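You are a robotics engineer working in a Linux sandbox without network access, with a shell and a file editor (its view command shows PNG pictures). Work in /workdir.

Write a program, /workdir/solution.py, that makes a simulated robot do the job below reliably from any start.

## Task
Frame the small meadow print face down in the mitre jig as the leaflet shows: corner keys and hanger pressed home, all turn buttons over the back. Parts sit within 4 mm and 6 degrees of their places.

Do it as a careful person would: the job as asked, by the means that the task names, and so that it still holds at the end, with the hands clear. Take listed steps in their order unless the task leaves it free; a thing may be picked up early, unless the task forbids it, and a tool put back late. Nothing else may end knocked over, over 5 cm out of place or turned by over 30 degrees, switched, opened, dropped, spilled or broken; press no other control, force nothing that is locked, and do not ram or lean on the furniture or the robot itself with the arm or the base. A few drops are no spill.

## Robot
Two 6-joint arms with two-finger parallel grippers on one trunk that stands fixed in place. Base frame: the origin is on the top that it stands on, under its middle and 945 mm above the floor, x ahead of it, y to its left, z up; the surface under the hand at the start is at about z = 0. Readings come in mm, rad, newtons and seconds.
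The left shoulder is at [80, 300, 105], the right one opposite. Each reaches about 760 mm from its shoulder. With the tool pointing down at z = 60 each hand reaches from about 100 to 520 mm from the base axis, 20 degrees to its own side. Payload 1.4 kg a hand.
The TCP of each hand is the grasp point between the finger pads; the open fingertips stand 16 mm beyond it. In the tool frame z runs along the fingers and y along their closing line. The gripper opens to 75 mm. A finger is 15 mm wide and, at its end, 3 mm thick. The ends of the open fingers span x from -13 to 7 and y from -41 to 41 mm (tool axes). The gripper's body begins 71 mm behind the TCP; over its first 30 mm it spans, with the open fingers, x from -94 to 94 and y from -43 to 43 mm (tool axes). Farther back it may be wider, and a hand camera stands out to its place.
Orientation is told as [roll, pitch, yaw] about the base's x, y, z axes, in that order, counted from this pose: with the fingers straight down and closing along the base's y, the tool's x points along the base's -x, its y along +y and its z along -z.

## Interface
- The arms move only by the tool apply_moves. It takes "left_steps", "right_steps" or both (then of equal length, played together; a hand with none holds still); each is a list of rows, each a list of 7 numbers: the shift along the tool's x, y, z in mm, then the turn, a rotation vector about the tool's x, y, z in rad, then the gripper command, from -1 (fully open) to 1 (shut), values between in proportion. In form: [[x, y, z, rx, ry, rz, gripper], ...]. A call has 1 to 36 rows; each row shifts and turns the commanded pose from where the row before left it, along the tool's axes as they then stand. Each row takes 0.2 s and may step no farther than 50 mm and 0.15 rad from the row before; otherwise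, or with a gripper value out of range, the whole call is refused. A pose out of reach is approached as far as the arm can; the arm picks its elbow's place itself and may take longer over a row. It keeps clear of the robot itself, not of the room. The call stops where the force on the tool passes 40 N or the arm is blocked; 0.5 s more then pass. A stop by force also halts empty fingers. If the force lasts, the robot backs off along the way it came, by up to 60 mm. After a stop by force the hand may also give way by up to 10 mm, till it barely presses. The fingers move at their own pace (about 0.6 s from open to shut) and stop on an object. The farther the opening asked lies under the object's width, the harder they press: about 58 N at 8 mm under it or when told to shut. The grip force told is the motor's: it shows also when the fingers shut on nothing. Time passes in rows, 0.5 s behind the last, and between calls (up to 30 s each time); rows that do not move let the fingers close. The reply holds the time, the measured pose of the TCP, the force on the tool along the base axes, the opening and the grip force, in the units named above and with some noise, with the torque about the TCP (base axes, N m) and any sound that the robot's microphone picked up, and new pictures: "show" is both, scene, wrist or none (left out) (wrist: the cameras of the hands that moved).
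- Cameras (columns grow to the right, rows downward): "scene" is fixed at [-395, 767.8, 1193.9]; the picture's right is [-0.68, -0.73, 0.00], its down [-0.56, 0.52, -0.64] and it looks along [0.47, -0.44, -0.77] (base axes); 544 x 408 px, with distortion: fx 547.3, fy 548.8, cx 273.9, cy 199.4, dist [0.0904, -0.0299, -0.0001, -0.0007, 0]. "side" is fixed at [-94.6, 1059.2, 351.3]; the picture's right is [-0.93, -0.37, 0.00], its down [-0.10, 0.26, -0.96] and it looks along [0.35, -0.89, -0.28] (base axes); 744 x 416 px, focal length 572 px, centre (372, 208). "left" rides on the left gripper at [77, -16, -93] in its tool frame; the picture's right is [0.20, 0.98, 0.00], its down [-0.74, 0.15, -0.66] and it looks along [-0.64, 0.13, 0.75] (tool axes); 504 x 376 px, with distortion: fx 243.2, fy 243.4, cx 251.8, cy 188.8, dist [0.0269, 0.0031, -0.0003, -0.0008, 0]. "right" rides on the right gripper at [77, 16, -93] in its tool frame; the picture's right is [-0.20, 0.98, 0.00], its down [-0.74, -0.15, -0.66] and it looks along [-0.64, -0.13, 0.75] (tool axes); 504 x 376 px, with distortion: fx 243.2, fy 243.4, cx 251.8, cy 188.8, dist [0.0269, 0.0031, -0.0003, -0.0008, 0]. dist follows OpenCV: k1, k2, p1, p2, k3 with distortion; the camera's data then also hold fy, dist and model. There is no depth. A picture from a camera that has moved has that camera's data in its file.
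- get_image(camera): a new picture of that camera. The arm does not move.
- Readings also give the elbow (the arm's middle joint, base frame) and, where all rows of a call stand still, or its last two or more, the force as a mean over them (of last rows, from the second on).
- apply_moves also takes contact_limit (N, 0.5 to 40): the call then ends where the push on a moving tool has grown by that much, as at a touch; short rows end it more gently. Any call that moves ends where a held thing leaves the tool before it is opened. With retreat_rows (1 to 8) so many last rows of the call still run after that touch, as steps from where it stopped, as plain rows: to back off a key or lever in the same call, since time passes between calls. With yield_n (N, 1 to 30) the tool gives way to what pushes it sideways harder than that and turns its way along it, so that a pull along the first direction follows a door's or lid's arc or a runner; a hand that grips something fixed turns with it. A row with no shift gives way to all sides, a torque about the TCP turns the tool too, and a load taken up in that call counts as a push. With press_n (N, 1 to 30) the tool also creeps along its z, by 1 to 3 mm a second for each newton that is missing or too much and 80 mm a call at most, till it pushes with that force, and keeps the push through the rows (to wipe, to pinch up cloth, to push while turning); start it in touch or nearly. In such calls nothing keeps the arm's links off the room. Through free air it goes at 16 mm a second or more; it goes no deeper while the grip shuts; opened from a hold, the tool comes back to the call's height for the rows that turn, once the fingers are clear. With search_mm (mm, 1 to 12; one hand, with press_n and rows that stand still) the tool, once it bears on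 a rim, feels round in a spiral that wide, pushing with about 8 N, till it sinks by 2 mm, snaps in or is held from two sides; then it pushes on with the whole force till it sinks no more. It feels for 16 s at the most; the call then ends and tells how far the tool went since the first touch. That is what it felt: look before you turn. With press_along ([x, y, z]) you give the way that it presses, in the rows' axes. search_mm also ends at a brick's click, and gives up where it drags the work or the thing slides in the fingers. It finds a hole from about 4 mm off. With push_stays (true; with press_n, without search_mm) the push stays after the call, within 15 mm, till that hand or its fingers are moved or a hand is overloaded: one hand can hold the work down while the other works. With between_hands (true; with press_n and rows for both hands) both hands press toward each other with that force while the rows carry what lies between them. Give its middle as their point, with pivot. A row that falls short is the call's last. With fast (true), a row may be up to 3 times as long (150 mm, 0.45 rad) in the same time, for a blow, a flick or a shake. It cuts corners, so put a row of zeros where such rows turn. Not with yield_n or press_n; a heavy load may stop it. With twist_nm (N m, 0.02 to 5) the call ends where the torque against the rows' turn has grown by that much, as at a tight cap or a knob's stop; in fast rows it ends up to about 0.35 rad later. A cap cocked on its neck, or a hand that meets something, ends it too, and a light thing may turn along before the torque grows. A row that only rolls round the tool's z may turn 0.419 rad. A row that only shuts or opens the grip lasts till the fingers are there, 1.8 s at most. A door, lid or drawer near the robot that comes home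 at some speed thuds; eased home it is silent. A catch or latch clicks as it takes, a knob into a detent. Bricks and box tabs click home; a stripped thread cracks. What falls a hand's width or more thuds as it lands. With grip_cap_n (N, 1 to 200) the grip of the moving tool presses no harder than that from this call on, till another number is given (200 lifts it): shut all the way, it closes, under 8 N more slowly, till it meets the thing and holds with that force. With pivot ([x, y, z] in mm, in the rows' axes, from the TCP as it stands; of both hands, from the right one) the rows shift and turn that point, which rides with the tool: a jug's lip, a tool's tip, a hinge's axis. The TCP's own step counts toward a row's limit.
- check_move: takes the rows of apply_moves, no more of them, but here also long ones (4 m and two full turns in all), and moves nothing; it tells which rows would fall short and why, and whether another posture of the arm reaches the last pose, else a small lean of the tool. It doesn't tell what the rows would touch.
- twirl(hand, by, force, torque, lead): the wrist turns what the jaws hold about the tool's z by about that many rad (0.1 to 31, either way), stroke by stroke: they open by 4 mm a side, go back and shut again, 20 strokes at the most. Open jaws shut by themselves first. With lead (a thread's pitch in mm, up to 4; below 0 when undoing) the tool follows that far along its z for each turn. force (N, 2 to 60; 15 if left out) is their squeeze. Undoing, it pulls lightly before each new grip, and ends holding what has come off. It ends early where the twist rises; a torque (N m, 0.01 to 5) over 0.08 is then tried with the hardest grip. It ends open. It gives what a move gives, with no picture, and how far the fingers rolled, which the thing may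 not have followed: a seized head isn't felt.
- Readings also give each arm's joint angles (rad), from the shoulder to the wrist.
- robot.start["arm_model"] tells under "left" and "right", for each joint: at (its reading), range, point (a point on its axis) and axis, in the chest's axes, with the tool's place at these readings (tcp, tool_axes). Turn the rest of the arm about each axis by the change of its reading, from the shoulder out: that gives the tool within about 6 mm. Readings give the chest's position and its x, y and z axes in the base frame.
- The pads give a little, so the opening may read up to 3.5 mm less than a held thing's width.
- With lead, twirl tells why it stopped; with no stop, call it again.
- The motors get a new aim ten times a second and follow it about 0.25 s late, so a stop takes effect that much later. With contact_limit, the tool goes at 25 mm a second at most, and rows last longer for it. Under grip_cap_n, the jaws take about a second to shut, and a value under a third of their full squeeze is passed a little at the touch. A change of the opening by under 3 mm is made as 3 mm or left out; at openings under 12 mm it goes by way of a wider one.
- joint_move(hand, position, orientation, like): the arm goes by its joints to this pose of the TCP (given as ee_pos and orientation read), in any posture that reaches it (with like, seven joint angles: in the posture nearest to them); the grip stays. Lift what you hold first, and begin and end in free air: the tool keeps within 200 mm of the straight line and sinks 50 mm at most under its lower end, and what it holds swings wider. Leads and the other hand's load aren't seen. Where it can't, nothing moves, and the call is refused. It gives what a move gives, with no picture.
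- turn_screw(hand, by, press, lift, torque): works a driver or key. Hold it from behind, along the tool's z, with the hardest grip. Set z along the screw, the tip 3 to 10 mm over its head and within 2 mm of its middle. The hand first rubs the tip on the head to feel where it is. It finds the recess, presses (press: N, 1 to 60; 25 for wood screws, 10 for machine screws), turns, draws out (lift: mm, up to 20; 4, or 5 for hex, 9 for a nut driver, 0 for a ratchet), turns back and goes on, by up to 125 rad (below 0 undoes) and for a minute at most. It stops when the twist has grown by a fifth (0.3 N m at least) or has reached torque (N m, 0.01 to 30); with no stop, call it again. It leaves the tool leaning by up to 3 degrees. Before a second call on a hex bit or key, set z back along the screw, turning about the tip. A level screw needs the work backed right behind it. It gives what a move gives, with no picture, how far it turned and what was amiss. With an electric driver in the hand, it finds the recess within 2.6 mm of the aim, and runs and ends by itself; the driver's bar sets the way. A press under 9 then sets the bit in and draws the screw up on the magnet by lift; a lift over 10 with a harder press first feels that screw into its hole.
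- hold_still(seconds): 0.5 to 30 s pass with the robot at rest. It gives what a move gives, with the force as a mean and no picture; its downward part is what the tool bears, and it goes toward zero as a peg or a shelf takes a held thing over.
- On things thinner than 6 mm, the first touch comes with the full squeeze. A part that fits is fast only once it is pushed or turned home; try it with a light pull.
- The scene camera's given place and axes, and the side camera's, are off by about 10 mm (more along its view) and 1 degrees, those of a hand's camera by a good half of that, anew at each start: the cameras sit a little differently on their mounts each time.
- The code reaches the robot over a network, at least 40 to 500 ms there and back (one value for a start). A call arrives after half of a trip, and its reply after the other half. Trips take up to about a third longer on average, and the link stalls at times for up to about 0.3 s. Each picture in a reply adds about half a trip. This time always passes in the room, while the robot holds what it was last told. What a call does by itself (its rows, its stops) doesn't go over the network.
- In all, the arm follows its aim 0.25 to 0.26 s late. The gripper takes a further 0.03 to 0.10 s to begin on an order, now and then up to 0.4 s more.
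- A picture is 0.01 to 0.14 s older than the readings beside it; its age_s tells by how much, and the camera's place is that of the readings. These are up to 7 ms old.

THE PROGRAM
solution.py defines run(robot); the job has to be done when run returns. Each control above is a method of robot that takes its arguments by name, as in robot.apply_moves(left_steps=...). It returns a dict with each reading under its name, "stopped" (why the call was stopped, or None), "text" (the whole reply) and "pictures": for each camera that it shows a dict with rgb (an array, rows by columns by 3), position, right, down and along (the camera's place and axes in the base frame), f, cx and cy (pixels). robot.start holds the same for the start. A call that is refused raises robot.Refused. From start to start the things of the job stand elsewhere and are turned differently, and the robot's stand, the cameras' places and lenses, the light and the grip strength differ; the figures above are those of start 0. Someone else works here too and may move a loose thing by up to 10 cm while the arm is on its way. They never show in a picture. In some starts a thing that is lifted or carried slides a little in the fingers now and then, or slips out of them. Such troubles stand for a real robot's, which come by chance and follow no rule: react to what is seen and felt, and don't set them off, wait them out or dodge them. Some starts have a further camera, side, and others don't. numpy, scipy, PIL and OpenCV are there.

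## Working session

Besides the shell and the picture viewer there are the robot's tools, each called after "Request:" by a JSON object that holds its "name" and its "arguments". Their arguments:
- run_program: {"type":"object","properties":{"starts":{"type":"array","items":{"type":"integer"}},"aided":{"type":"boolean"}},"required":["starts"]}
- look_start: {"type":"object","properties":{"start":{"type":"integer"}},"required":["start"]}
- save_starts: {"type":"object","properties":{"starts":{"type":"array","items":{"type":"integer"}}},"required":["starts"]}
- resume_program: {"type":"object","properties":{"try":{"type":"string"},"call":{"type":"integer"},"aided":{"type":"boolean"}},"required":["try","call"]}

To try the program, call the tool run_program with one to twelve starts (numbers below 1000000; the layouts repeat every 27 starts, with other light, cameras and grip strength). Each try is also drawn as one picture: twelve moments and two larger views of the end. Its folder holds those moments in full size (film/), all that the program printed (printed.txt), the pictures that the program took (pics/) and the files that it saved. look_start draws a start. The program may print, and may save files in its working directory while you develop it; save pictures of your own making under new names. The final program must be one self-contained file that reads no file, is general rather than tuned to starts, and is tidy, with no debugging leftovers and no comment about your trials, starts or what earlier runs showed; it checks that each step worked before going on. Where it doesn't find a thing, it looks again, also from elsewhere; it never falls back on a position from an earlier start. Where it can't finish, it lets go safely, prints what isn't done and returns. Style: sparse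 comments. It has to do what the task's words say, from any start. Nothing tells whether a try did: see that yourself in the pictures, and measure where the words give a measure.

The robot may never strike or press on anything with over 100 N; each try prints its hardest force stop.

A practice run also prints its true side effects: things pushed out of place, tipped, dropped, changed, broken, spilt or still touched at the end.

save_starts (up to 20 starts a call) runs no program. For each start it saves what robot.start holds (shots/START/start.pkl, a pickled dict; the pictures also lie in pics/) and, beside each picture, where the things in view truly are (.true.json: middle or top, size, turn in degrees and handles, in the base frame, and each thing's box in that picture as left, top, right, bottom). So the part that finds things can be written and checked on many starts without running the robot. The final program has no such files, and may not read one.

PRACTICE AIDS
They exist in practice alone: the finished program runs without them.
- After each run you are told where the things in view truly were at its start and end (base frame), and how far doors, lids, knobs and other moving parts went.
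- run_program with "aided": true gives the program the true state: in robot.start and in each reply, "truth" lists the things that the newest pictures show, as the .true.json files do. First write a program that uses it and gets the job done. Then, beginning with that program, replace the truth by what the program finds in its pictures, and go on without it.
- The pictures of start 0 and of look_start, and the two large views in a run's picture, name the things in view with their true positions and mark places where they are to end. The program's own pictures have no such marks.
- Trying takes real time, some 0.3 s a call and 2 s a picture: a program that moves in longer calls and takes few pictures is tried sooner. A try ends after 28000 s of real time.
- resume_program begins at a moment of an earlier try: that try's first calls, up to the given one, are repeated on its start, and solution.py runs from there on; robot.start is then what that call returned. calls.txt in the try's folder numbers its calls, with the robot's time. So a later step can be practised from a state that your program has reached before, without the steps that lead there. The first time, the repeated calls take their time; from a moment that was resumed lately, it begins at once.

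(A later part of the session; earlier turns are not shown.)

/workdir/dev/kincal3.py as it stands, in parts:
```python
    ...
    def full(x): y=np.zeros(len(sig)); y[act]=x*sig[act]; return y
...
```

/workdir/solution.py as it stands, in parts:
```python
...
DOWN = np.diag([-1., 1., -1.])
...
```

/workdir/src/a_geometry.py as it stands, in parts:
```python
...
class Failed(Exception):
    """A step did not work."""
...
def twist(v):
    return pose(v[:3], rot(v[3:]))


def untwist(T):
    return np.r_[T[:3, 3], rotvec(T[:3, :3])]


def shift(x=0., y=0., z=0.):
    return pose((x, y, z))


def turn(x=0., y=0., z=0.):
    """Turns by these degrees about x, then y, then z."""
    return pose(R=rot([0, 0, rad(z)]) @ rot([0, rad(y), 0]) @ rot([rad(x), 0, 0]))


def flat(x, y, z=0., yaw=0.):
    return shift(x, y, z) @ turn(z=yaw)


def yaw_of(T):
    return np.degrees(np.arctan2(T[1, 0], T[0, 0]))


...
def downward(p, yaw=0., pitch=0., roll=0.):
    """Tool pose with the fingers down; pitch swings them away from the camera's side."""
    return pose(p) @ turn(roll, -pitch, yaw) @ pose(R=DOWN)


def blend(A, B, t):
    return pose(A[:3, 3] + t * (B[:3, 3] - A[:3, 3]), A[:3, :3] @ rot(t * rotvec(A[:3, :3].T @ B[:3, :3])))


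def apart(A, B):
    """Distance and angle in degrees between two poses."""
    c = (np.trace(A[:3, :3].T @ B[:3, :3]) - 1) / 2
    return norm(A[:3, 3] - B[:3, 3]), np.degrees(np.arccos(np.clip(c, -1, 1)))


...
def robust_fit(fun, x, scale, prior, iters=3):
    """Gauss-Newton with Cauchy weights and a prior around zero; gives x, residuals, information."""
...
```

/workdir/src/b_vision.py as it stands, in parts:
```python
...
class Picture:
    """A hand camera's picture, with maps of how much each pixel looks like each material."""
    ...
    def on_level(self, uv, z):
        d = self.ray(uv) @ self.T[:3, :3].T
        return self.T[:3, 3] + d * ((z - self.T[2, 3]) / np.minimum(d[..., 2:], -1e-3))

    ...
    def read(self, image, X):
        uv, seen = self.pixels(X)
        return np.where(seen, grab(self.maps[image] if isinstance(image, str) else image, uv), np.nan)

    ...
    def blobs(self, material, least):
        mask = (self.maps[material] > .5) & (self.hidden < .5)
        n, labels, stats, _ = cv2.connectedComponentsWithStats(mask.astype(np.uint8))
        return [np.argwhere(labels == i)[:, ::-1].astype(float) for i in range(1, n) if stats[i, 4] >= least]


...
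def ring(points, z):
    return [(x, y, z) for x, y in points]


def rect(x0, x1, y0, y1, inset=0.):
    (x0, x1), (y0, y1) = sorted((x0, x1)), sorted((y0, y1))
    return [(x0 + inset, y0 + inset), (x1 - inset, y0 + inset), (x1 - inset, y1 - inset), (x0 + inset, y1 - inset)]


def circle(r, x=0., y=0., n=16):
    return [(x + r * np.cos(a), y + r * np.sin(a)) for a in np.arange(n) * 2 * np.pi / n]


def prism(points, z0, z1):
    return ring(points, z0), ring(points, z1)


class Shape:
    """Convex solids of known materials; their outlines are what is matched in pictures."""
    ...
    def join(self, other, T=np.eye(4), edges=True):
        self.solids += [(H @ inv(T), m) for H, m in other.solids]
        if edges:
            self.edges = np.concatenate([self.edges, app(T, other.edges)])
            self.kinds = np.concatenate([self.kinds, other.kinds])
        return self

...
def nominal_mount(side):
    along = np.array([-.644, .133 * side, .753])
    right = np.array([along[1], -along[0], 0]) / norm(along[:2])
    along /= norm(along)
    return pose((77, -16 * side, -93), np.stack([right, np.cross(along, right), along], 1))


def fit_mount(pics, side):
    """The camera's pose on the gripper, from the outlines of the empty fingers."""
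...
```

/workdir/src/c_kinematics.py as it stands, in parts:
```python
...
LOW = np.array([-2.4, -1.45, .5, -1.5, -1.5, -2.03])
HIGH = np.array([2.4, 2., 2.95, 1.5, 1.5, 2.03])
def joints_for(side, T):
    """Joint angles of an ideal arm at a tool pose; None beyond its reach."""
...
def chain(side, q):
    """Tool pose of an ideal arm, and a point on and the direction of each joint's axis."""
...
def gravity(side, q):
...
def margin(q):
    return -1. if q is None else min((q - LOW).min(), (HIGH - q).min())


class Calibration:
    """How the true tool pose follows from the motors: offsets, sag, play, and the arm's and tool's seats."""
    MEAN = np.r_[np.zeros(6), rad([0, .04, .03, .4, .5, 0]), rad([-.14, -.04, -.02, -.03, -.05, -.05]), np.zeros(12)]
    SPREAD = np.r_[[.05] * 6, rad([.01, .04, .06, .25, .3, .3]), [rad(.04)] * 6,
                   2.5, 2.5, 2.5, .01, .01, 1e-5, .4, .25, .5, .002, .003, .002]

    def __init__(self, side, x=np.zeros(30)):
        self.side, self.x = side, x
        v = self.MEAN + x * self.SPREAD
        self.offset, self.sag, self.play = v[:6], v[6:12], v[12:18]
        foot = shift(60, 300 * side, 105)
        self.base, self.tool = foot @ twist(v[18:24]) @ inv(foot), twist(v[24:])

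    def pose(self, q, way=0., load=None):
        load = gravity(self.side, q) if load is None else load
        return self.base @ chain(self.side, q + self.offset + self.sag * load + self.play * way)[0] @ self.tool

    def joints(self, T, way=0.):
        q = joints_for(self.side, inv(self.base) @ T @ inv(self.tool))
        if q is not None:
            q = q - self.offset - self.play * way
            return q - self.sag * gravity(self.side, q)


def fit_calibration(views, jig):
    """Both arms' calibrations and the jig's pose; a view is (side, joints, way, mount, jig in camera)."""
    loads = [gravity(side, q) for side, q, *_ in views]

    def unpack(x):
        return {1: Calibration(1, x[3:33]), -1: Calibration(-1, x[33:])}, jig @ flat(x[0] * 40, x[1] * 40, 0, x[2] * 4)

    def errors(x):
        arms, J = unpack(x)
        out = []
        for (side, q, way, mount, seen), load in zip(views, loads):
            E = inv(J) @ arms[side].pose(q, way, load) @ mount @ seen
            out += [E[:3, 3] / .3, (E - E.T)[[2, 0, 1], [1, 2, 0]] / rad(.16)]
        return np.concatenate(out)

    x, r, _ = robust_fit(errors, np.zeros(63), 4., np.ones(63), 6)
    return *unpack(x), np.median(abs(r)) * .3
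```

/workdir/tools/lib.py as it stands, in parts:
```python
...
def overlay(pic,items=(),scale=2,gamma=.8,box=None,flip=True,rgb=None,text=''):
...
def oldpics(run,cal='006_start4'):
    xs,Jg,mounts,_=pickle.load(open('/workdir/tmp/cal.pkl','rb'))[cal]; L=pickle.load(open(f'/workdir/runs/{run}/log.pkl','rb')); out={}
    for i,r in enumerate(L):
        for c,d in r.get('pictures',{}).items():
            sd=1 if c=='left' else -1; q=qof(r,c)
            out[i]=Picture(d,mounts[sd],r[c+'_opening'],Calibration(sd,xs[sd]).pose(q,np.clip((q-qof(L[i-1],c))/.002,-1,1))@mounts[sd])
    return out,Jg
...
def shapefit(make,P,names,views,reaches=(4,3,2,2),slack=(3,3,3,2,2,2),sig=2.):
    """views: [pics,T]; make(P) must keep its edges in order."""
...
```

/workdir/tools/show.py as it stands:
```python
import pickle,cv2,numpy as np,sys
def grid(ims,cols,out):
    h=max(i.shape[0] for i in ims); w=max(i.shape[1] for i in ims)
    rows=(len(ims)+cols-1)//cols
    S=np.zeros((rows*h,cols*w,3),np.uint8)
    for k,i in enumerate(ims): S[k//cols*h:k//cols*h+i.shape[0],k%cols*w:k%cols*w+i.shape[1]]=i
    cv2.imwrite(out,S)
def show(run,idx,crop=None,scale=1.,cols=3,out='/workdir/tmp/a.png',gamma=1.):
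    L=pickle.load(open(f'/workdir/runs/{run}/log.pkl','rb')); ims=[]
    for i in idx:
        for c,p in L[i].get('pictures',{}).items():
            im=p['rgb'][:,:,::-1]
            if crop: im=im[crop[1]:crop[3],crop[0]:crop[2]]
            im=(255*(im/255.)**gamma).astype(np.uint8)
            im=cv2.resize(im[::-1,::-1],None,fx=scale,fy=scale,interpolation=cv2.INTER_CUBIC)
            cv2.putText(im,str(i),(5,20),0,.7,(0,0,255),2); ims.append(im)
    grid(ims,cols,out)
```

View /workdir/tmp/a.png

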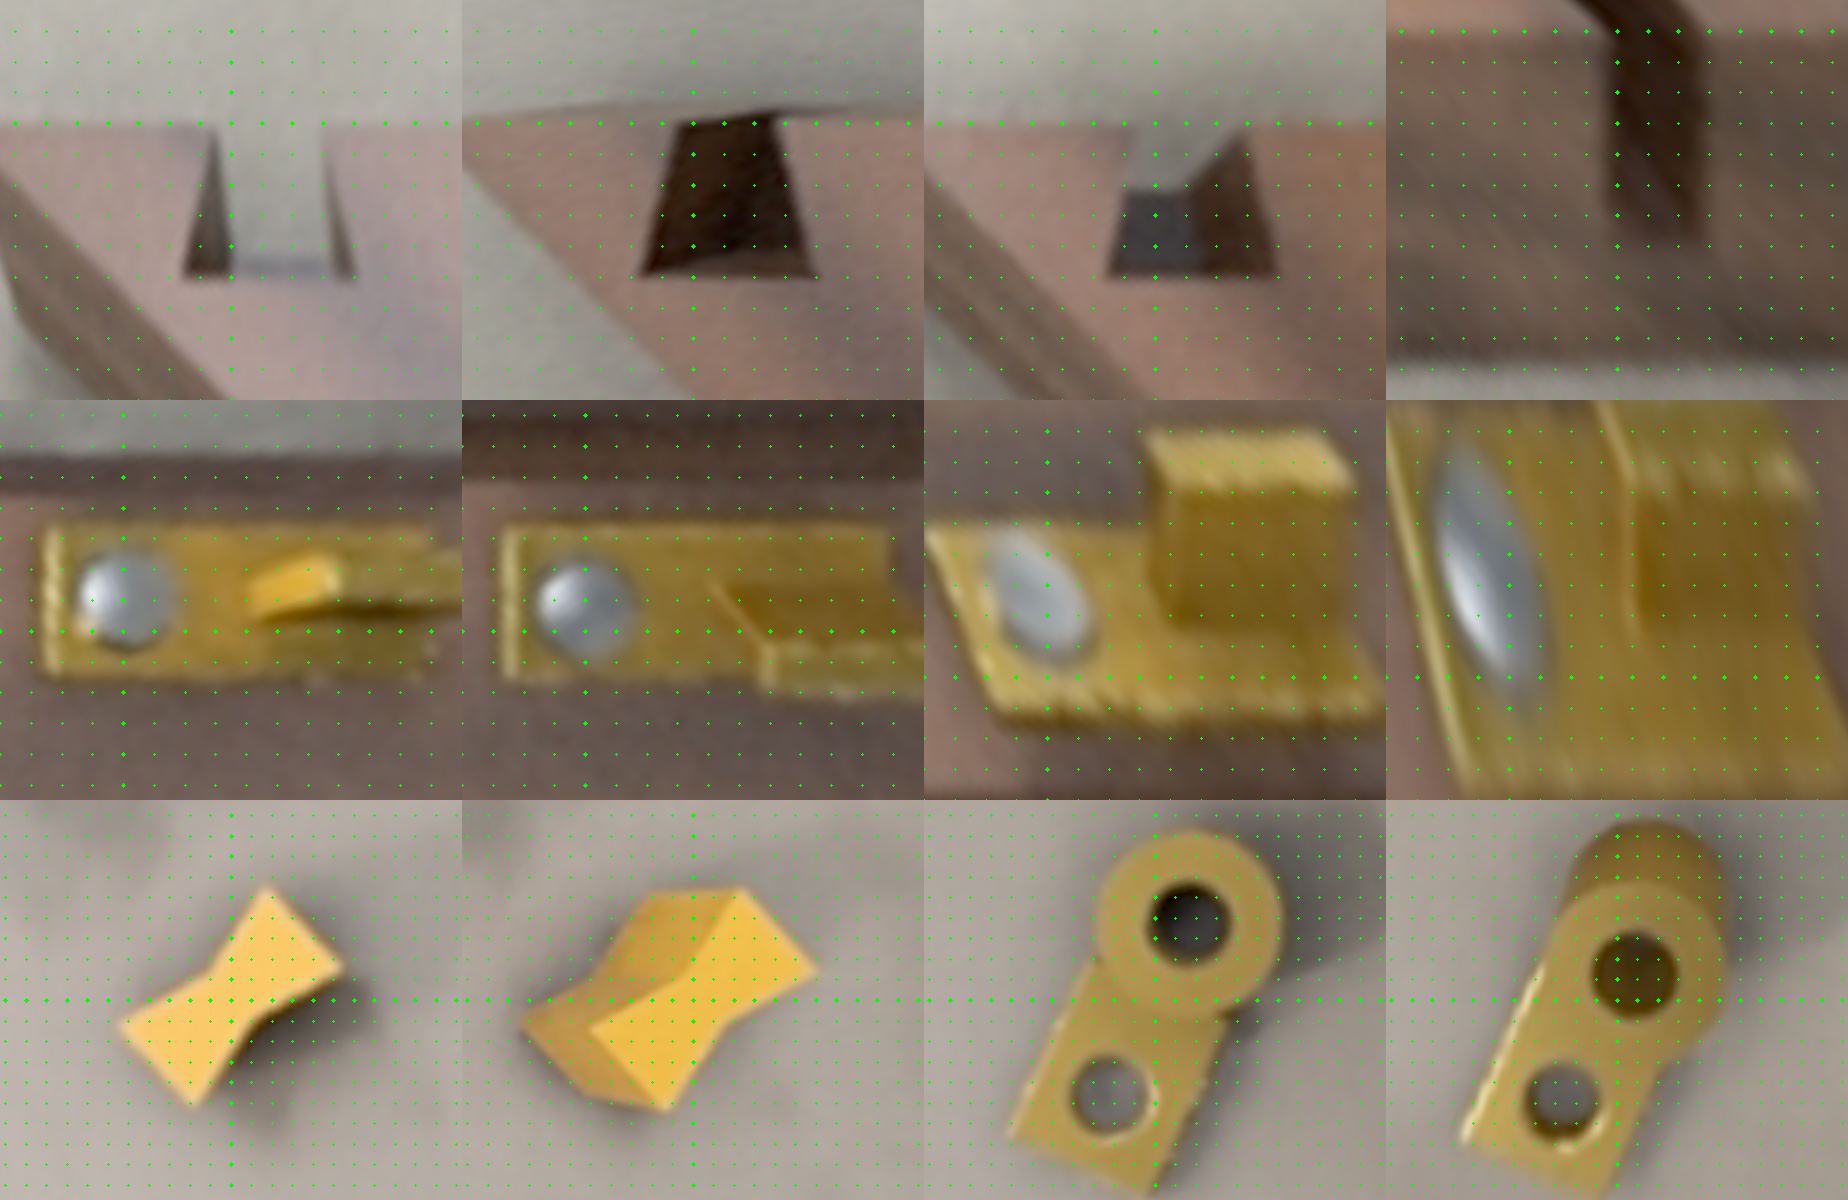

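```bash
cd /workdir && rm tmp/a.png; cat > tmp/t5.py <<'E'
exec(open('/workdir/tools/lib.py').read())
xs,Jg,mounts,_=pickle.load(open('/workdir/tmp/cal.pkl','rb'))['006_start4']
G=shift(16,1,0)@turn(z=.96); print(app(G,[(348.3,289.7,0),(262,-289,0),Jg[:3,3]]))
for sd in (1,-1):
    c=Calibration(sd,xs[sd])
    for p in [(400,300,125),(300,300,125),(300,300,20),(450,300,20),(300,100,50),(300,-100,50),(200,550,20)]:
        T=downward(np.array(p)*[1,sd,1]); print(sd,p,(G@c.pose(joints_for(sd,T)))[:3,3]-T[:3,3])
pics,J=oldpics('005_start4')
def key(P):
    l,w,n,t,ht=P; s=Shape()
    for a in(1,-1): s.add('yellow',ring([(0,-n+t),(a*(l-t),-w+t),(a*(l-t),w-t),(0,n-t)],0),*prism([(0,-n),(a*l,-w),(a*l,w),(0,n)],ht,16))
    return s
V=[]
for i in range(12,28):
    if i not in pics: continue
    p=pics[i]
    for b in p.blobs('yellow',150):
        c=p.on_level(b.mean(0),9)
        if norm(c-p.T[:3,3])>260 or len(b)>1500: continue
        f=max((Fit([p],key([10,5.5,3.2,.3,3]),flat(c[0],c[1],0,a),[4,4,1,.2,.2,20],(6,4,2)) for a in range(0,180,30)),key=lambda f:f.share)
        if f.share>.8: V.append([[p],f.T]); print(i,f.T[:3,3],yaw_of(f.T),f.share,f.count)
P=shapefit(key,[10,5.5,3.2,.3,3],'l w n t ht',V,(2,2,2,2),slack=(1,1,.5,.1,.1,3),sig=[1,1,1,1,2])
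grid([overlay(v[0][0],[(key(P),v[1])],8,.8,(app(v[1],(0,0,8)),24),text=i) for i,v in enumerate(V[:10])],5,'/workdir/tmp/a.png')
E
python tmp/t5.py
```

```text
[[ 359.4   296.49    0.  ]
 [ 282.81 -283.57    0.  ]
 [ 300.    -86.12   12.  ]]
1 (400, 300, 125) [-0.52 -1.11 -0.74]
1 (300, 300, 125) [-0.88 -1.37 -1.61]
1 (300, 300, 20) [-0.78 -0.76 -1.3 ]
1 (450, 300, 20) [-0.27 -0.35 -0.4 ]
1 (300, 100, 50) [-0.22  7.02 -2.8 ]
1 (300, -100, 50) [ 3.11  9.95 -5.6 ]
1 (200, 550, 20) [ 7.15 -9.86 -3.  ]
-1 (400, 300, 125) [ 0.02 -1.03 -0.41]
-1 (300, 300, 125) [-0.12 -0.33 -0.94]
-1 (300, 300, 20) [ 0.36 -0.85 -0.84]
-1 (450, 300, 20) [ 0.45 -1.9  -0.23]
-1 (300, 100, 50) [  3.36 -13.96  -2.17]
-1 (300, -100, 50) [  9.24 -19.83  -4.91]
-1 (200, 550, 20) [10.67 16.06 -3.37]
14 [ 153.72 -339.49   -0.25] 51.28659987077351 0.926829268292683 38
15 [ 153.23 -339.61   -0.18] 51.0359045762234 0.926829268292683 38
19 [ 262.25 -287.44   -0.09] 42.27037940357532 1.0 39
20 [ 286.43 -451.2    -0.53] 48.685302888980225 0.8974358974358975 35
223 med 0.089 {'l': 10.01, 'w': 5.51, 'n': 3.08, 't': 1.34, 'ht': 3.09} sd [0.08 0.13 0.15 0.32 0.71]
```

View /workdir/tmp/a.png

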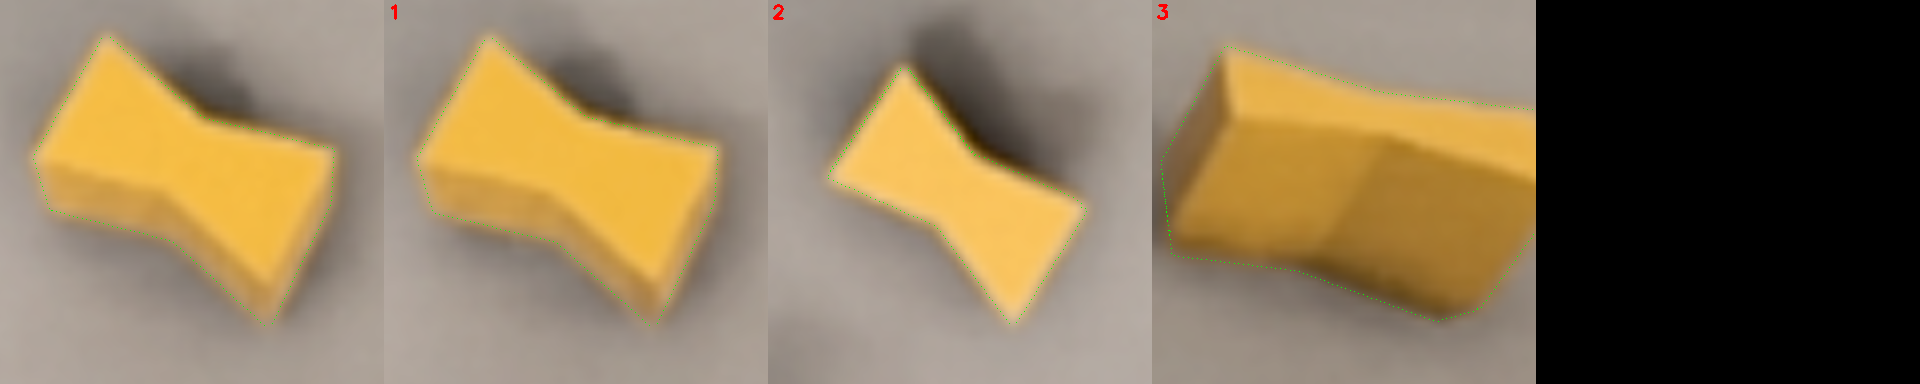

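```bash
cd /workdir && python - <<'E'
import re
p='src/c_kinematics.py'; s=open(p).read()
a=s.index('class Calibration'); 
s=s[:a]+'''class Calibration:
    """How the true tool pose follows from the motors: offsets, sag, play, and the arm's and tool's seats."""
    MEAN = np.r_[np.zeros(6), rad([0, .035, .02, .4, .55, 0]), rad([-.14, -.04, -.02, -.03, -.05, -.05]), np.zeros(6),
                 0, 0, .7, 0, 0, 0]
    SPREAD = np.r_[[.05] * 6, rad([.01, .03, .04, .25, .25, .2]), [rad(.03)] * 6,
                   1.5, 1.5, 1.5, .01, .01, 1e-5, .4, .25, .4, .002, .003, .002]

    def __init__(self, side, x=np.zeros(30)):
        self.side, self.x = side, x
        v = self.MEAN + x * self.SPREAD
        self.offset, self.sag, self.play = v[:6], v[6:12], v[12:18]
        self.base, self.tool = pose(R=rot(v[21:24])), twist(v[24:])
        home = downward((400, 300 * side, 125))
        self.base[:3, 3] = home[:3, 3] + v[18:21] - self.pose(joints_for(side, home))[:3, 3]

    def pose(self, q, way=0., load=None):
        load = gravity(self.side, q) if load is None else load
        return self.base @ chain(self.side, q + self.offset + self.sag * load + self.play * way)[0] @ self.tool

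    def joints(self, T, way=0.):
        q = joints_for(self.side, inv(self.base) @ T @ inv(self.tool))
        if q is not None:
            q = q - self.offset - self.play * way
            return q - self.sag * gravity(self.side, q)


def fit_calibration(views, jig, x):
    """Both arms' calibrations and the jig's pose; a view is (side, joints, way, jig in the tool's frame)."""
    loads = [gravity(side, q) for side, q, *_ in views]

    def unpack(x):
        return {1: Calibration(1, x[3:33]), -1: Calibration(-1, x[33:])}, jig @ flat(x[0] * 40, x[1] * 40, 0, x[2] * 8)

    def errors(x):
        arms, J = unpack(x)
        out = []
        for (side, q, way, seen), load in zip(views, loads):
            E = inv(J) @ arms[side].pose(q, way, load) @ seen
            out += [E[:3, 3] / .3, (E - E.T)[[2, 0, 1], [1, 2, 0]] / rad(.16)]
        return np.concatenate(out)

    x = robust_fit(errors, x, 1e3, np.ones(63), 1)[0]
    x = robust_fit(errors, x, 4., np.ones(63), 2)[0]
    return x, *unpack(x)


'''
open(p,'w').write(s)
E
cat > src/d_models.py <<'E'
# ---------------------------------------------------------------- the kit

JIG_LEVEL = 12.
PLATE_TOP = 5.1
DEPTH, LIP = 22., 8.
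LENGTHS = {'short': 178., 'long': 229.}
PIVOTS = {'short': (0.,), 'long': (-40., 40.)}
SIDES = {'right': ('short', flat(0, -99.5, 0, 0)), 'far': ('long', flat(74, 0, 0, 90)),
         'near': ('long', flat(-74, 0, 0, -90)), 'left': ('short', flat(0, 99.5, 0, 180))}
CORNERS = [flat(a * 74.6, b * 100.1, 0, -45 * a * b) for a in (1, -1) for b in (1, -1)]


def jig_shape():
    """Origin on the jig's floor, x along its arrow."""
    plate = (-58.6, 58.6, -84.05, 84.05)
    shape = Shape().add('blue', *prism(rect(*plate), 0, 1.6), ring(rect(*plate, 3.3), PLATE_TOP))
    for a, b in itertools.product((1, -1), repeat=2):
        for r in (a * 89.5, a * 103.5, b * 70, b * 129), (a * 44.5, a * 89.5, b * 115, b * 129):
            shape.add('blue', *prism(rect(*r), 0, 6.8), ring(rect(*r, 3.2), 10))
    for part in [(29.1, 0), (-3.4, 29.3), (-3.4, -29.3)], rect(-29.05, -3.4, -9.85, 9.85):
        shape.add('yellow', *prism(part, PLATE_TOP, PLATE_TOP + .1))
    return shape


def mitred(kind, y0, y1):
    half = LENGTHS[kind] / 2 - 15
    return [(y0 - half, y0), (half - y0, y0), (half - y1, y1), (y1 - half, y1)]


def moulding_shape(kind, buttons=True):
    """Origin under its middle, y towards the rebate."""
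    shape = Shape().add('wood', *prism(mitred(kind, -15, 9), 0, DEPTH)).add('wood', *prism(mitred(kind, 9, 15), 0, LIP))
    for x in PIVOTS[kind] if buttons else ():
        shape.join(BUTTON, shift(x, 2, DEPTH))
    return shape


def key_shape():
    """Origin under its middle, x along it."""
    shape = Shape()
    for a in (1, -1):
        shape.add('yellow', ring([(0, -2), (a * 8.8, -4.2), (a * 8.8, 4.2), (0, 2)], 0),
                  *prism([(0, -3.1), (a * 10, -5.5), (a * 10, 5.5), (0, 3.1)], 3, 16))
    return shape


JIG = jig_shape()
BUTTON = Shape().add('yellow', *prism(rect(-5, 20, -5, 5), 0, 2)).add('yellow', *prism(rect(8, 20, -1.5, 1.5), 2, 12))
MOULDINGS = {kind: moulding_shape(kind) for kind in LENGTHS}
KEY = key_shape()
HANGER = Shape().add('yellow', *prism(circle(9), 0, 9)).add('yellow', *prism(rect(5, 28, -7, 7), 7.5, 9))


E
cat > src/e_arm.py <<'E'
# ---------------------------------------------------------------- moving an arm

FRICTION = rad([.2, .75, .55, .6, .5, .45])
OPEN = 75.


class Slipped(Failed):
    """The held thing left the fingers."""


def box(T, x0, x1, y0, y1, z0, z1):
    """An obstacle: the pose of its middle, inverted, and its half sizes."""
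    low, high = np.array([x0, y0, z0]), np.array([x1, y1, z1])
    return inv(T @ pose((low + high) / 2)), abs(high - low) / 2


def box_gaps(balls, boxes):
    """Least distance from balls (x, y, z, radius) to each box."""
    M, half = np.array([b[0] for b in boxes]), np.array([b[1] for b in boxes])
    d = abs(balls[:, :3] @ M[:, :3, :3].transpose(0, 2, 1) + M[:, None, :3, 3]) - half[:, None]
    return (norm(np.maximum(d, 0), axis=2) + np.minimum(d.max(2), 0) - balls[:, 3]).min(1)


def ball_gap(a, b):
    return (norm(a[:, None, :3] - b[None, :, :3], axis=2) - a[:, 3:] - b[:, 3]).min()


def beads(points, radius, step):
    """Balls along a polyline."""
    points = np.array(points, float)
    P = np.vstack([np.linspace(a, b, int(norm(b - a) / step) + 2) for a, b in zip(points, points[1:])])
    return np.c_[P, np.full(len(P), radius)]


def moved(T, balls):
    return np.c_[app(T, balls[:, :3]), balls[:, 3]]


FINGER_BALLS = np.vstack([beads([(4, 1.5, -58), (4, 1.5, 14.5), (-5, 1.5, 14.5), (-33, 3, -16), (-78, 5, -60)], 1.5, 11),
                          beads([(4, 3, 3), (4, 7, -14), (4, 23, -52), (4, 23, -66), (-75, 20, -66)], 1.5, 14)])


class Arm:
    def __init__(self, job, name):
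        self.job, self.name, self.side = job, name, 1 if name == 'left' else -1
        self.cal, self.mount = Calibration(self.side), nominal_mount(self.side)
        self.fix, self.way, self.q = np.eye(4), np.zeros(6), None
        self.gap, self.load = OPEN, None
        self.update(job.robot.start)
        self.aim, self.aim_known = self.read, False
        self.body = np.array([(x, y, -82, 24) for x in (-72, -40, -8) for y in (-22, 22)] +
                             [(-44, 0, -118, 34), (77, -16 * self.side, -97, 21), (35, -8 * self.side, -105, 16)], float)

    def update(self, reply):
        self.read = pose(reply[self.name + '_ee_pos'], Rotation.from_euler('xyz', reply[self.name + '_orientation']).as_matrix() @ DOWN)
        q = joints_for(self.side, self.read)
        if self.q is not None:
            self.way = np.clip(self.way + (q - self.q) / .0024, -1, 1)
        self.q, self.opening = q, reply[self.name + '_opening']
        self.force = np.array(reply[self.name + '_contact_force'])

    @property
    def T(self):
        return self.fix @ self.cal.pose(self.q, self.way)

    @property
    def other(self):
        return self.job.right if self.side > 0 else self.job.left

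    def joints(self, T, way=0.):
        return self.cal.joints(inv(self.fix) @ T, way)

    # clearance

    def hand_balls(self, gap=None):
        fingers = FINGER_BALLS + [0, (self.gap if gap is None else gap) / 2, 0, 0]
        return np.vstack([fingers, fingers * [1, -1, 1, 1], self.body])

    def balls(self, q, gap=None):
        T, P, A = chain(self.side, q + self.cal.offset)
        links = [np.c_[np.linspace(P[1], P[2], 5), [45] * 5], np.c_[np.linspace(P[2], P[3], 6), [50, 45, 40, 36, 36, 40]],
                 [(*P[4], 36), (*(P[4] + 48 * A[4]), 36), (*(P[3] + 40 * A[4]), 32)]]
        hand = self.hand_balls(gap) if self.load is None else np.vstack([self.hand_balls(gap), self.load])
        return moved(self.fix @ self.cal.base, np.vstack([moved(T, hand)] + links))

    def clearance(self, q, gap=None, skip=(), other=True):
        """Least distance from the arm and its load to the room, the robot's mast and the other arm."""
        if margin(q) < 0:
            return -np.inf
        B = self.balls(q, gap)
        least = min(box_gaps(B, [b for name, b in self.job.obstacles.items() if name not in skip]).min(),
                    (norm(B[:, :2], axis=1) - B[:, 3]).min() - 65,
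                    ball_gap(B[:-14], np.array([(60, 300 * self.side, z, 62) for z in (20, 70, 115)])))
        return min(least, ball_gap(B, self.other.balls(self.other.q)) - 10) if other else least

    def room(self, T, gap=None, skip=(), other=False):
        return self.clearance(self.joints(T), gap, skip, other)

    # rows

    def send(self, aims, gap=None, **options):
        """Plays these commanded poses; gives the reply."""
        self.gap = self.gap if gap is None else gap
        grip = float(np.clip(1 - 2 * self.gap / OPEN, -1, 1))
        path = [self.aim]
        for aim in aims:
            distance, angle = apart(path[-1], aim)
            n, last = int(max(distance / 45, angle / 8)) + 1, path[-1]
            path += [blend(last, aim, (i + 1) / n) for i in range(n)]
        rows = [[*map(float, untwist(inv(a) @ b)), grip] for a, b in zip(path, path[1:])]
        for i in range(0, len(rows), 36):
            reply = self.job.call('apply_moves', **{self.name + '_steps': rows[i:i + 36]}, **options)
            short = any('reach' in key for key in reply)
            if reply['stopped'] or short:
                self.aim, self.aim_known = self.read, False
                if 'contact_limit' in options and not short:
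                    return reply
                raise Failed(f"the {self.name} arm was stopped: {reply['stopped'] or 'out of reach'}")
        self.aim = path[-1]
        return reply

    def follow(self, qs, **options):
        """Goes through these joint angles, leading each joint by its friction."""
        lead = np.clip((joints_for(self.side, self.aim) - self.q) / FRICTION, -1, 1)
        aims, last = [], self.q
        for q in qs:
            lead = np.clip(lead + (q - last) / .002, -1, 1)
            aims.append(chain(self.side, np.clip(q + lead * FRICTION, LOW - .025, HIGH + .025))[0])
            last = q
        return self.send(aims + aims[-1:], **options)

    def line(self, T, step=25., start=None):
        start = self.T if start is None else start
        distance, angle = apart(start, T)
        n = int(max(distance / step, angle / min(6, step / 2))) + 1
        return [self.joints(blend(start, T, (i + 1) / n)) for i in range(n)]

    def move(self, T, step=15., **options):
        """Straight to a pose, without looking for obstacles."""
        qs = self.line(T, step)
        if min(map(margin, qs)) < -.03:
            raise Failed(f'the {self.name} arm cannot reach')
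        return self.follow(qs, **options)

    def lift(self, height, step=15.):
        """Straight up, leaning the hand forward where the wrist is at its end."""
        q, T = self.q, shift(z=height) @ self.T
        for lean in range(0, 40, 4):
            goal = pose(T[:3, 3], rot(rad(lean) * np.array([np.sin(q[0]), -np.cos(q[0]), 0])) @ T[:3, :3])
            if margin(self.joints(goal)) > 0:
                return self.move(goal, step)
        raise Failed(f'the {self.name} arm cannot rise')

    def fingers(self, gap):
        self.send([self.aim] * 3, gap)

    def renew_aim(self):
        """A stop or a push leaves the commanded pose unknown; this sets it anew, in free air."""
        if not self.aim_known:
            angles = Rotation.from_matrix(self.read[:3, :3] @ DOWN).as_euler('xyz')
            aim = self.read
            self.job.call('joint_move', hand=self.name, position=aim[:3, 3].tolist(), orientation=angles.tolist(),
                          like=self.job.reply[self.name + '_joint angles'])
            self.aim, self.aim_known = aim, True

    # planning

    def between(self, a, b):
        n = int(max(abs(b - a).max() / .09, apart(chain(self.side, a)[0], chain(self.side, b)[0])[0] / 28)) + 1
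        return [a + (b - a) * (i + 1) / n for i in range(n)]

    def route(self, T, skip):
        """Legs of joint angles that lead to a pose, clear of everything."""
        start, goal = self.q, self.joints(T)
        ends = self.clearance(np.clip(start, LOW, HIGH), skip=skip), self.clearance(goal, skip=skip)
        if ends[1] < 0:
            raise Failed(f'the {self.name} arm has no room at its goal')
        near = [chain(self.side, q)[0][:3, 3] for q in (start, goal)]

        def free(qs):
            for q in qs:
                if margin(q) < -.035:
                    return False
                p = chain(self.side, q)[0][:3, 3]
                need = min([18] + [e - 3 + .15 * norm(p - at) for e, at in zip(ends, near)])
                if self.clearance(np.clip(q, LOW, HIGH), skip=skip) < need:
                    return False
            return True

        line = self.line(T)
        if free(line) and abs(np.diff([start] + line, axis=0)).max() < .3:
            return [line]
        if free(self.between(start, goal)):
            return [self.between(start, goal)]
        trees = [(start, None)], [(goal, None)]
        for i in range(1500):
            spread = .15 + i / 400
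            target = np.clip(start + (goal - start) * self.job.random.random() +
                             self.job.random.normal(0, spread, 6) * [1, .8, .8, 1, .6, 1], LOW, HIGH)
            joined = []
            for tree in trees:
                node = min(tree, key=lambda n: norm(n[0] - target))
                if free(self.between(node[0], target)[::-1]):
                    tree.append((target, node))
                    joined.append(tree[-1])
            if len(joined) == 2:
                path = []
                for node in joined:
                    path.reverse()
                    while node:
                        path.append(node[0])
                        node = node[1]
                legs, i = [], 0
                while i < len(path) - 1:
                    j = next(j for j in range(len(path) - 1, i, -1) if j <= i + 1 or free(self.between(path[i], path[j])))
                    legs.append(self.between(path[i], path[j]))
                    i = j
                return legs
        raise Failed(f'the {self.name} arm finds no way')

    def travel(self, T, skip=()):
        if self.other.in_way(self, T):
            self.other.park()
        for leg in self.route(T, skip):
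            self.follow(leg)
        self.renew_aim()

    def in_way(self, mover, T):
        if self.load is not None or margin(mover.joints(T)) < 0:
            return False
        return ball_gap(mover.balls(mover.joints(T)), self.balls(self.q)) < 60

    def park(self):
        T = downward((190, 330 * self.side, 235), 15 * self.side, 30)
        if apart(self.T, T)[0] > 30:
            for leg in self.route(T, ()):
                self.follow(leg)
            self.renew_aim()

    # looking

    def look(self):
        data = self.job.call('get_image', camera=self.name)['pictures'][self.name]
        pic = Picture(data, self.mount, self.opening, self.T @ self.mount)
        pic.data = data
        return pic

    def viewpoint(self, target, distance, heading, tilt, roll=0., ahead=20.):
        """Tool pose whose camera has the target this far off, in the free part of its picture."""
        R = downward((0, 0, 0), heading, tilt, roll)[:3, :3]
        ray = R @ np.array([-np.sin(rad(ahead)), .06 * self.side, np.cos(rad(ahead))])
        return pose(np.asarray(target) - ray * distance - R @ self.mount[:3, 3], R)

    def heading_to(self, p):
        return np.degrees(np.arctan2(p[1] - 300 * self.side, p[0] - 60))

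    def view(self, target, distance, heading=None, tilt=0., ahead=20.):
        """Goes to the nearest possible viewpoint to the one asked for, and takes a picture."""
        heading = self.heading_to(target) if heading is None else heading
        options = itertools.product((0, 15, -15, 30, -30, 50, -50, 75, -75, 105, -105, 180), (0, -15, 10, 20, 32, 45),
                                    (0, 25, 55, 90), (0, -12, 12))
        for dh, dt, dd, da in sorted(options, key=lambda o: abs(o[0]) + 2 * abs(o[1]) + .7 * o[2] + 1.5 * abs(o[3])):
            T = self.viewpoint(target, distance + dd, heading + dh, tilt + dt, 0, ahead + da)
            if margin(self.joints(T)) > .03 and self.room(T) > 14:
                self.travel(T)
                self.send([self.aim])
                return self.look()
        raise Failed(f'the {self.name} arm cannot look there')


E
cat > src/f_job.py <<'E'
# ---------------------------------------------------------------- the job

class Station:
    """The robot, the jig and what stands around them."""

    def __init__(self, robot):
        self.robot, self.reply = robot, robot.start
        self.random = np.random.default_rng(0)
        self.left, self.right = Arm(self, 'left'), Arm(self, 'right')
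        self.arms = self.left, self.right
        room = np.eye(4)
        self.obstacles = {'bench': box(room, -300, 900, -1200, 1200, -100, 0), 'wall': box(room, 640, 900, -1200, 1200, 0, 900),
                          'leaflet': box(room, 430, 640, -330, 380, 0, 150), 'unseen': box(room, 230, 640, -700, 700, 0, 135)}

    def call(self, name, **arguments):
        reply = getattr(self.robot, name)(**arguments)
        if 'left_ee_pos' in reply:
            self.reply = reply
            for arm in self.arms:
                arm.update(reply)
        return reply

    def spot_jig(self, pic):
        """The jig's fit in a picture, starting from its arrow on the blue plate."""
        best = None
        for blob in pic.blobs('yellow', 120):
            P = pic.on_level(blob, JIG_LEVEL + PLATE_TOP)
            middle = P.mean(0)
            around = pic.read('blue', middle + np.array(ring(circle(45), 0)))
            if (around > .5).sum() < 9:
                continue
            for yaw in range(0, 360, 20):
                T = flat(middle[0], middle[1], JIG_LEVEL, yaw)
                probes = app(T, ring([(22, 0), (3, 18), (3, -18), (-22, 0), (-12, 20), (-12, -20), (22, 17), (22, -17)], PLATE_TOP))
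                if np.nansum((pic.read('yellow', probes) - .5) * np.repeat([1, -1], 4)) > 2.4:
                    fit = Fit([pic], JIG, T, [20, 20, 25, 6, 6, 10], (25, 16, 10, 6, 3, 2))
                    best = fit if best is None or fit.count > best.count else best
        return best if best and best.share > .6 and best.count > 150 else None

    def find_jig(self):
        for arm in self.arms:
            arm.lift(50)
        for arm in self.arms:
            arm.park()
        for y, arm in itertools.product((60, -60, 180), self.arms):
            fit = self.spot_jig(arm.view((300, y * arm.side, 0), 360, -60 * arm.side, 15))
            if fit:
                return flat(*fit.T[:2, 3], JIG_LEVEL, yaw_of(fit.T))
        raise Failed('the jig was not found')

    def set_jig(self, J):
        self.jig = J
        self.obstacles['jig'] = box(J, -108, 108, -135, 135, -JIG_LEVEL, 10)
        self.obstacles['leaflet'] = box(J @ shift(135, 0, -JIG_LEVEL) @ turn(y=27), 0, 200, -225, 225, 0, 320)

    def calibration_poses(self, arm, count):
        """Well spread views of the jig."""
        poses = []
        for _ in range(3000):
            heading, tilt, roll, distance = self.random.uniform((-115, -15, -25, 185), (115, 50, 25, 260))
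            T = arm.viewpoint(self.jig[:3, 3], distance, arm.heading_to(self.jig[:3, 3]) + heading, tilt, roll)
            if margin(arm.joints(T)) > .1 and arm.room(T) > 25:
                poses.append(T)
            if len(poses) == 150:
                break
        Q = np.array([arm.joints(T) for T in poses]) * [3, 2, 2, 1.5, 1.5, 1]
        chosen = [int(norm(Q - Q.mean(0), axis=1).argmin())]
        while len(chosen) < count:
            chosen.append(int(norm(Q[:, None] - Q[chosen], axis=2).min(1).argmax()))
        return [poses[i] for i in sorted(chosen, key=lambda i: Q[i, 5])]

    def calibrate(self):
        """Learns where each camera sits and how each arm's readings err, from views of the jig."""
        rough = self.find_jig()
        self.set_jig(rough)
        self.obstacles['unseen'] = box(np.eye(4), 230, 640, -700, rough[1, 3] - 160, 0, 135)
        self.obstacles['low'] = box(np.eye(4), 0, 640, -700, 750, 0, 30)
        views, x = [], np.zeros(63)
        for arm in self.arms:
            arm.other.park()
            shots = []
            for i, T in enumerate(self.calibration_poses(arm, 9)):
                arm.gap = (OPEN, 45)[i % 2]
                arm.travel(T)
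                arm.send([arm.aim] * 2)
                shots.append((arm.look(), arm.q, arm.way))
            arm.mount, share = fit_mount([s[0] for s in shots], arm.side)
            for pic, q, way in shots:
                pic = Picture(pic.data, arm.mount, pic.opening, arm.cal.pose(q, way) @ arm.mount)
                fit = self.spot_jig(pic)
                if fit:
                    views.append((arm.side, q, way, arm.mount @ inv(pic.T) @ fit.T))
            if share < .5 or sum(v[0] == arm.side for v in views) < 5:
                raise Failed(f'the {arm.name} camera could not be calibrated')
            for _ in range(2):
                x, cals, J = fit_calibration(views, rough, x)
            self.left.cal, self.right.cal = cals[1], cals[-1]
            self.set_jig(J)
            arm.gap = OPEN
            arm.park()


E
cat > src/z_dev.py <<'E'
# ---------------------------------------------------------------- development harness
import pickle, glob, os, io, traceback, time as _time
np.set_printoptions(precision=2, suppress=True, linewidth=170)
_log = open('log.txt', 'w', buffering=1)
_S = dict(calls=0, pics=0, job=None)
def say(*a): print(f"[{_S['calls']} p{_S['pics']}]", *[round(x, 2) if isinstance(x, float) else x for x in a], file=_log)
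def tw(T): return untwist(T) * [1, 1, 1, 57.3, 57.3, 57.3]
class _Proxy:
    def __init__(s, r): s.r = r; s.start = r.start; s.Refused = r.Refused
    def __getattr__(s, n):
        f = getattr(s.r, n)
        def g(**k):
            _S['calls'] += 1
            try: r = f(**k)
            except s.Refused as e:
                say('REFUSED', n, e); raise
            odd = {a: b for a, b in r.items() if b and not any(w in a for w in ('ee_pos', 'orientation', 'force', 'torque', 'opening', 'joint', 'elbow', 'chest', 'text', 'time', 'pictures', 'truth'))}
            if odd: say('ODD', n, {a: b for a, b in k.items() if 'steps' not in a}, str(odd)[:400])
            return r
        return g
_look = Arm.look
def _logged_look(self):
    pic = _look(self); _S['pics'] += 1
    d = dict(pic.data); d['rgb'] = cv2.imencode('.png', d['rgb'])[1]
    with open('pics.pkl', 'ab') as f: pickle.dump((_S['pics'], self.side, d, pic.mount, pic.opening, pic.T, self.q, self.way), f)
    return pic
Arm.look = _logged_look
class _P(pickle.Pickler):
    def persistent_id(s, o):
        if isinstance(o, _Proxy): return 'robot'
        if isinstance(o, type) and globals().get(o.__name__) is o and o.__module__ == _P.__module__: return o.__name__
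        if isinstance(o, Picture): return 'none'
def checkpoint(job, name):
    with open(f"ck_{job.reply['time']:.1f}.pkl", 'wb') as f: _P(f).dump((job, _S['calls']))
    say('CHECKPOINT', name, 't', job.reply['time'])
def restore(robot):
    for p in sorted(glob.glob(f"/workdir/runs/*/ck_{robot.start['time']:.1f}.pkl"))[::-1]:
        u = pickle.Unpickler(open(p, 'rb')); u.persistent_load = lambda k: robot if k == 'robot' else globals().get(k)
        job, n = u.load()
        if norm(np.array(job.reply['left_ee_pos']) - robot.start['left_ee_pos']) + norm(np.array(job.reply['right_ee_pos']) - robot.start['right_ee_pos']) < 2:
            _S['calls'] = n; say('restored', p); return job
    raise RuntimeError('no checkpoint at %s' % robot.start['time'])
def dev_run(robot, cls, body):
    robot = _Proxy(robot); t = _time.time(); c = _time.process_time()
    job = restore(robot) if robot.start['time'] > 0 else cls(robot)
    _S['job'] = job
    try: body(job)
    except Exception:
        say(traceback.format_exc()); print(traceback.format_exc()[-300:])
    say('END real', _time.time() - t, 'cpu', _time.process_time() - c)
E
cat > build.sh <<'E'
#!/bin/bash
# build.sh [experiment]
cd /workdir
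if [ -n "$1" ]; then cat src/[a-y]_*.py src/z_dev.py "$1" > solution.py; else cat src/[a-y]_*.py > solution.py; fi
python -m py_compile solution.py && wc -l solution.py
E
chmod +x build.sh
cat >> tools/lib.py <<'E'
def loadpics(run):
    run=glob.glob(f'/workdir/runs/{run}*')[0]; out={}
    class Lazy(dict):
        def __getitem__(s,i):
            n,side,d,m,o,T,q,way=dict.__getitem__(s,i); d=dict(d); d['rgb']=cv2.imdecode(d['rgb'],1); p=Picture(d,m,o,T); p.side,p.q,p.way,p.data=side,q,way,d; return p
    out=Lazy()
    with open(run+'/pics.pkl','rb') as f:
        while True:
            try: x=pickle.load(f); out[x[0]]=x
            except EOFError: return out
def loadjob(run,k=-1):
    p=sorted(glob.glob(f'/workdir/runs/{run}*/ck_*.pkl'),key=lambda p:float(p.split('ck_')[1][:-4]))[k]
    u=pickle.Unpickler(open(p,'rb')); u.persistent_load=lambda k:globals().get(k); return u.load()[0]
def sheet(run,idx,scale=.8,cols=4,gamma=.8,out='/workdir/tmp/a.png'):
    P=loadpics(run); grid([overlay(P[i],scale=scale,gamma=gamma,text=i) for i in idx if i in P],cols,out)
E
cat > dev/x1.py <<'E'
def body(job):
    job.calibrate()
    say('jig', job.jig[:3, 3], yaw_of(job.jig))
    for a in job.arms: say(a.name, 'mount', tw(inv(nominal_mount(a.side)) @ a.mount), 'x', a.cal.x)
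    checkpoint(job, 'calibrated')
    for t in [(200,150),(420,250),(420,430),(380,600),(200,600),(230,420)]:
        try: job.left.view((*t, 0), 290)
        except Failed as e: say(t, e)
    job.left.park()
    for t in [(180,-60),(230,-200),(420,-250),(420,-450),(330,-600),(180,-560),(220,-400)]:
        try: job.right.view((*t, 0), 290)
        except Failed as e: say(t, e)
    job.right.park()
    A = job.left; rng = np.random.default_rng(1); rec = []
    A.travel(job.jig @ downward((0, 60, 90), -40))
    base = A.q
    for d in (.002, .004, .008, .016, .04):
        for n in (1, 4):
            for k in range(10):
                q0 = A.q; sg = np.where(rng.random(6) < .5 + np.clip((base - q0) * 6, -.5, .5), 1, -1); goal = q0 + d * sg
                A.follow([q0 + (goal - q0) * (i + 1) / n for i in range(n)])
                rec.append((d, n, q0, goal, A.q, joints_for(A.side, A.aim)))
    pickle.dump(rec, open('fr.pkl', 'wb'))
def run(robot): dev_run(robot, Station, body)
E
./build.sh dev/x1.py
cat > tools/fake.py <<'E'
class Fake:
    """Ideal robot for checking the planning code offline."""
    class Refused(Exception): pass
    def __init__(s,start=4):
        s.start=pickle.load(open(f'/workdir/shots/{start}/start.pkl','rb')); s.r=dict(s.start); s.n=0
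        s.T={c:pose(s.start[c+'_ee_pos'],Rotation.from_euler('xyz',s.start[c+'_orientation']).as_matrix()@DOWN) for c in('left','right')}
    def rep(s):
        for c,T in s.T.items(): s.r[c+'_ee_pos']=T[:3,3].tolist(); s.r[c+'_orientation']=Rotation.from_matrix(T[:3,:3]@DOWN).as_euler('xyz').tolist()
        return dict(s.r)
    def apply_moves(s,**k):
        for c in s.T:
            for row in k.get(c+'_steps',[]):
                assert norm(row[:3])<=50 and norm(row[3:6])<=.15; s.T[c]=s.T[c]@twist(row[:6]); s.n+=1; s.r[c+'_opening']=(1-row[6])*37.5
        return s.rep()
    def joint_move(s,**k): return s.rep()
    def get_image(s,camera): return s.rep()
E
cat > tmp/t6.py <<'E'
exec(open('/workdir/tools/lib.py').read()); exec(open('/workdir/tools/fake.py').read())
for st,J in ((4,flat(300,-86,12)),(3,flat(300,130,12))):
    r=Fake(st); job=Station(r); t=time.time()
    try: job.find_jig()
    except Failed as e: print(e)
    job.set_jig(J); job.obstacles['unseen'] = box(np.eye(4), 230, 640, -700, J[1, 3] - 160, 0, 135); job.obstacles['low'] = box(np.eye(4), 0, 640, -700, 750, 0, 30)
    print(time.time()-t,r.n)
    for arm in job.arms:
        arm.other.park()
        for T in job.calibration_poses(arm,9): arm.travel(T); print(arm.q,T[:3,3],r.n,round(time.time()-t,1))
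E
python tmp/t6.py
```

```text
962 solution.py
the jig was not found
0.4702267646789551 108
[-0.84  0.58  1.14  1.36 -0.14 -1.74] [305.72 -66.63 118.87] 133 0.8
[-1.33  0.63  1.16  1.39  0.69 -1.69] [ 231.28 -100.23  101.57] 144 0.8
[-0.77  0.19  1.9   0.63 -0.22 -1.66] [295.83 -40.31  82.31] 155 0.9
[-1.26  0.14  1.94  0.51  0.59 -0.89] [242.38 -60.    86.95] 169 0.9
[-0.92 -0.2   2.37  0.08 -0.11 -0.25] [256.93  -5.02  88.28] 176 0.9
[-1.04  0.34  1.43  0.99  0.07 -0.1 ] [271.05 -47.37 126.32] 183 1.0
[-1.27  0.67  1.11  1.33  0.26  1.48] [270.45 -96.12 101.52] 202 1.0
[-0.52  0.35  1.68  0.99 -0.9   1.68] [347.76  15.61  93.95] 215 1.0
[-1.12  0.21  1.81  0.74 -0.02  1.75] [278.67 -59.82  98.53] 226 1.1
[ 0.41 -0.24  2.03  1.1   0.45 -1.78] [ 300.85 -160.25  133.98] 282 1.5
[ 1.08  0.35  1.64  1.3  -0.23 -1.43] [281.6 -56.5  87.7] 291 1.6
[ 0.77 -0.06  2.    0.82 -0.12  0.16] [284.75 -97.22  95.65] 312 1.6
[ 0.96  0.56  1.31  1.41 -0.36  0.18] [295.08 -54.86  90.26] 319 1.6
[ 0.87 -0.78  2.58  0.55 -0.2   0.38] [ 221.49 -138.41   98.87] 330 1.7
[ 1.38 -0.41  2.44  0.68 -0.83  0.77] [ 202.17 -106.16   88.24] 335 1.7
[0.39 0.36 1.6  1.38 0.21 1.52] [ 321.95 -108.29   94.82] 355 1.7
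[ 0.54 -0.26  2.17  0.93  0.04  1.79] [ 276.28 -111.3   110.51] 361 1.7
[ 1.27  0.1   1.77  1.37 -0.66  1.89] [210.45 -44.9  122.46] 371 1.8
the jig was not found
0.4465296268463135 106
[-1.14  0.17  1.85  1.35  0.74 -1.77] [244.3   89.42  92.68] 127 0.8
[-0.22 -0.15  2.11  1.07 -0.25 -1.6 ] [291.52 162.45 111.06] 141 0.8
[-1.16 -0.53  2.5   0.63  0.68 -0.44] [227.05 141.92  88.27] 162 0.9
[-0.71 -0.21  1.93  1.14  0.13 -0.39] [247.91 145.17 145.16] 169 0.9
[-0.59 -0.77  2.65  0.44  0.05 -0.34] [251.31 165.08  81.77] 175 0.9
[-0.47  0.47  1.41  1.41 -0.13 -0.13] [327.66 133.87  94.36] 186 0.9
[-0.37 -0.55  2.3   0.95 -0.37  1.39] [271.75 196.1  122.03] 203 1.0
[ 0.17  0.04  2.03  1.31 -0.87  1.7 ] [302.54 242.29  94.9 ] 211 1.0
[-0.85  0.12  1.74  1.34  0.08  1.76] [297.09 115.83 118.66] 227 1.0
[ 1.04  0.34  1.52  0.92  0.2  -1.87] [298.41  88.81 116.13] 300 1.8
[ 1.33  0.66  0.92  1.4  -0.34 -1.23] [257.25 112.95 154.76] 307 1.8
[ 0.92  0.65  0.99  1.27  0.38 -1.12] [321.78  83.59 121.98] 316 1.8
[1.05 0.47 1.24 1.03 0.   0.11] [280.3   88.88 122.06] 328 1.9
[ 1.31  0.06  2.06  0.25 -0.48  0.34] [227.69  71.75  92.23] 334 1.9
[0.84 0.92 0.69 1.35 0.32 0.47] [323.98 104.45  86.88] 345 1.9
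[ 1.29  0.28  1.61  0.82 -0.52  1.14] [225.01 101.38 111.31] 354 1.9
[ 1.27  0.72  1.03  1.3  -0.64  1.63] [258.5  129.97  86.57] 360 2.0
[0.95 0.39 1.47 0.98 0.04 1.87] [285.87  98.33 110.51] 370 2.0
```

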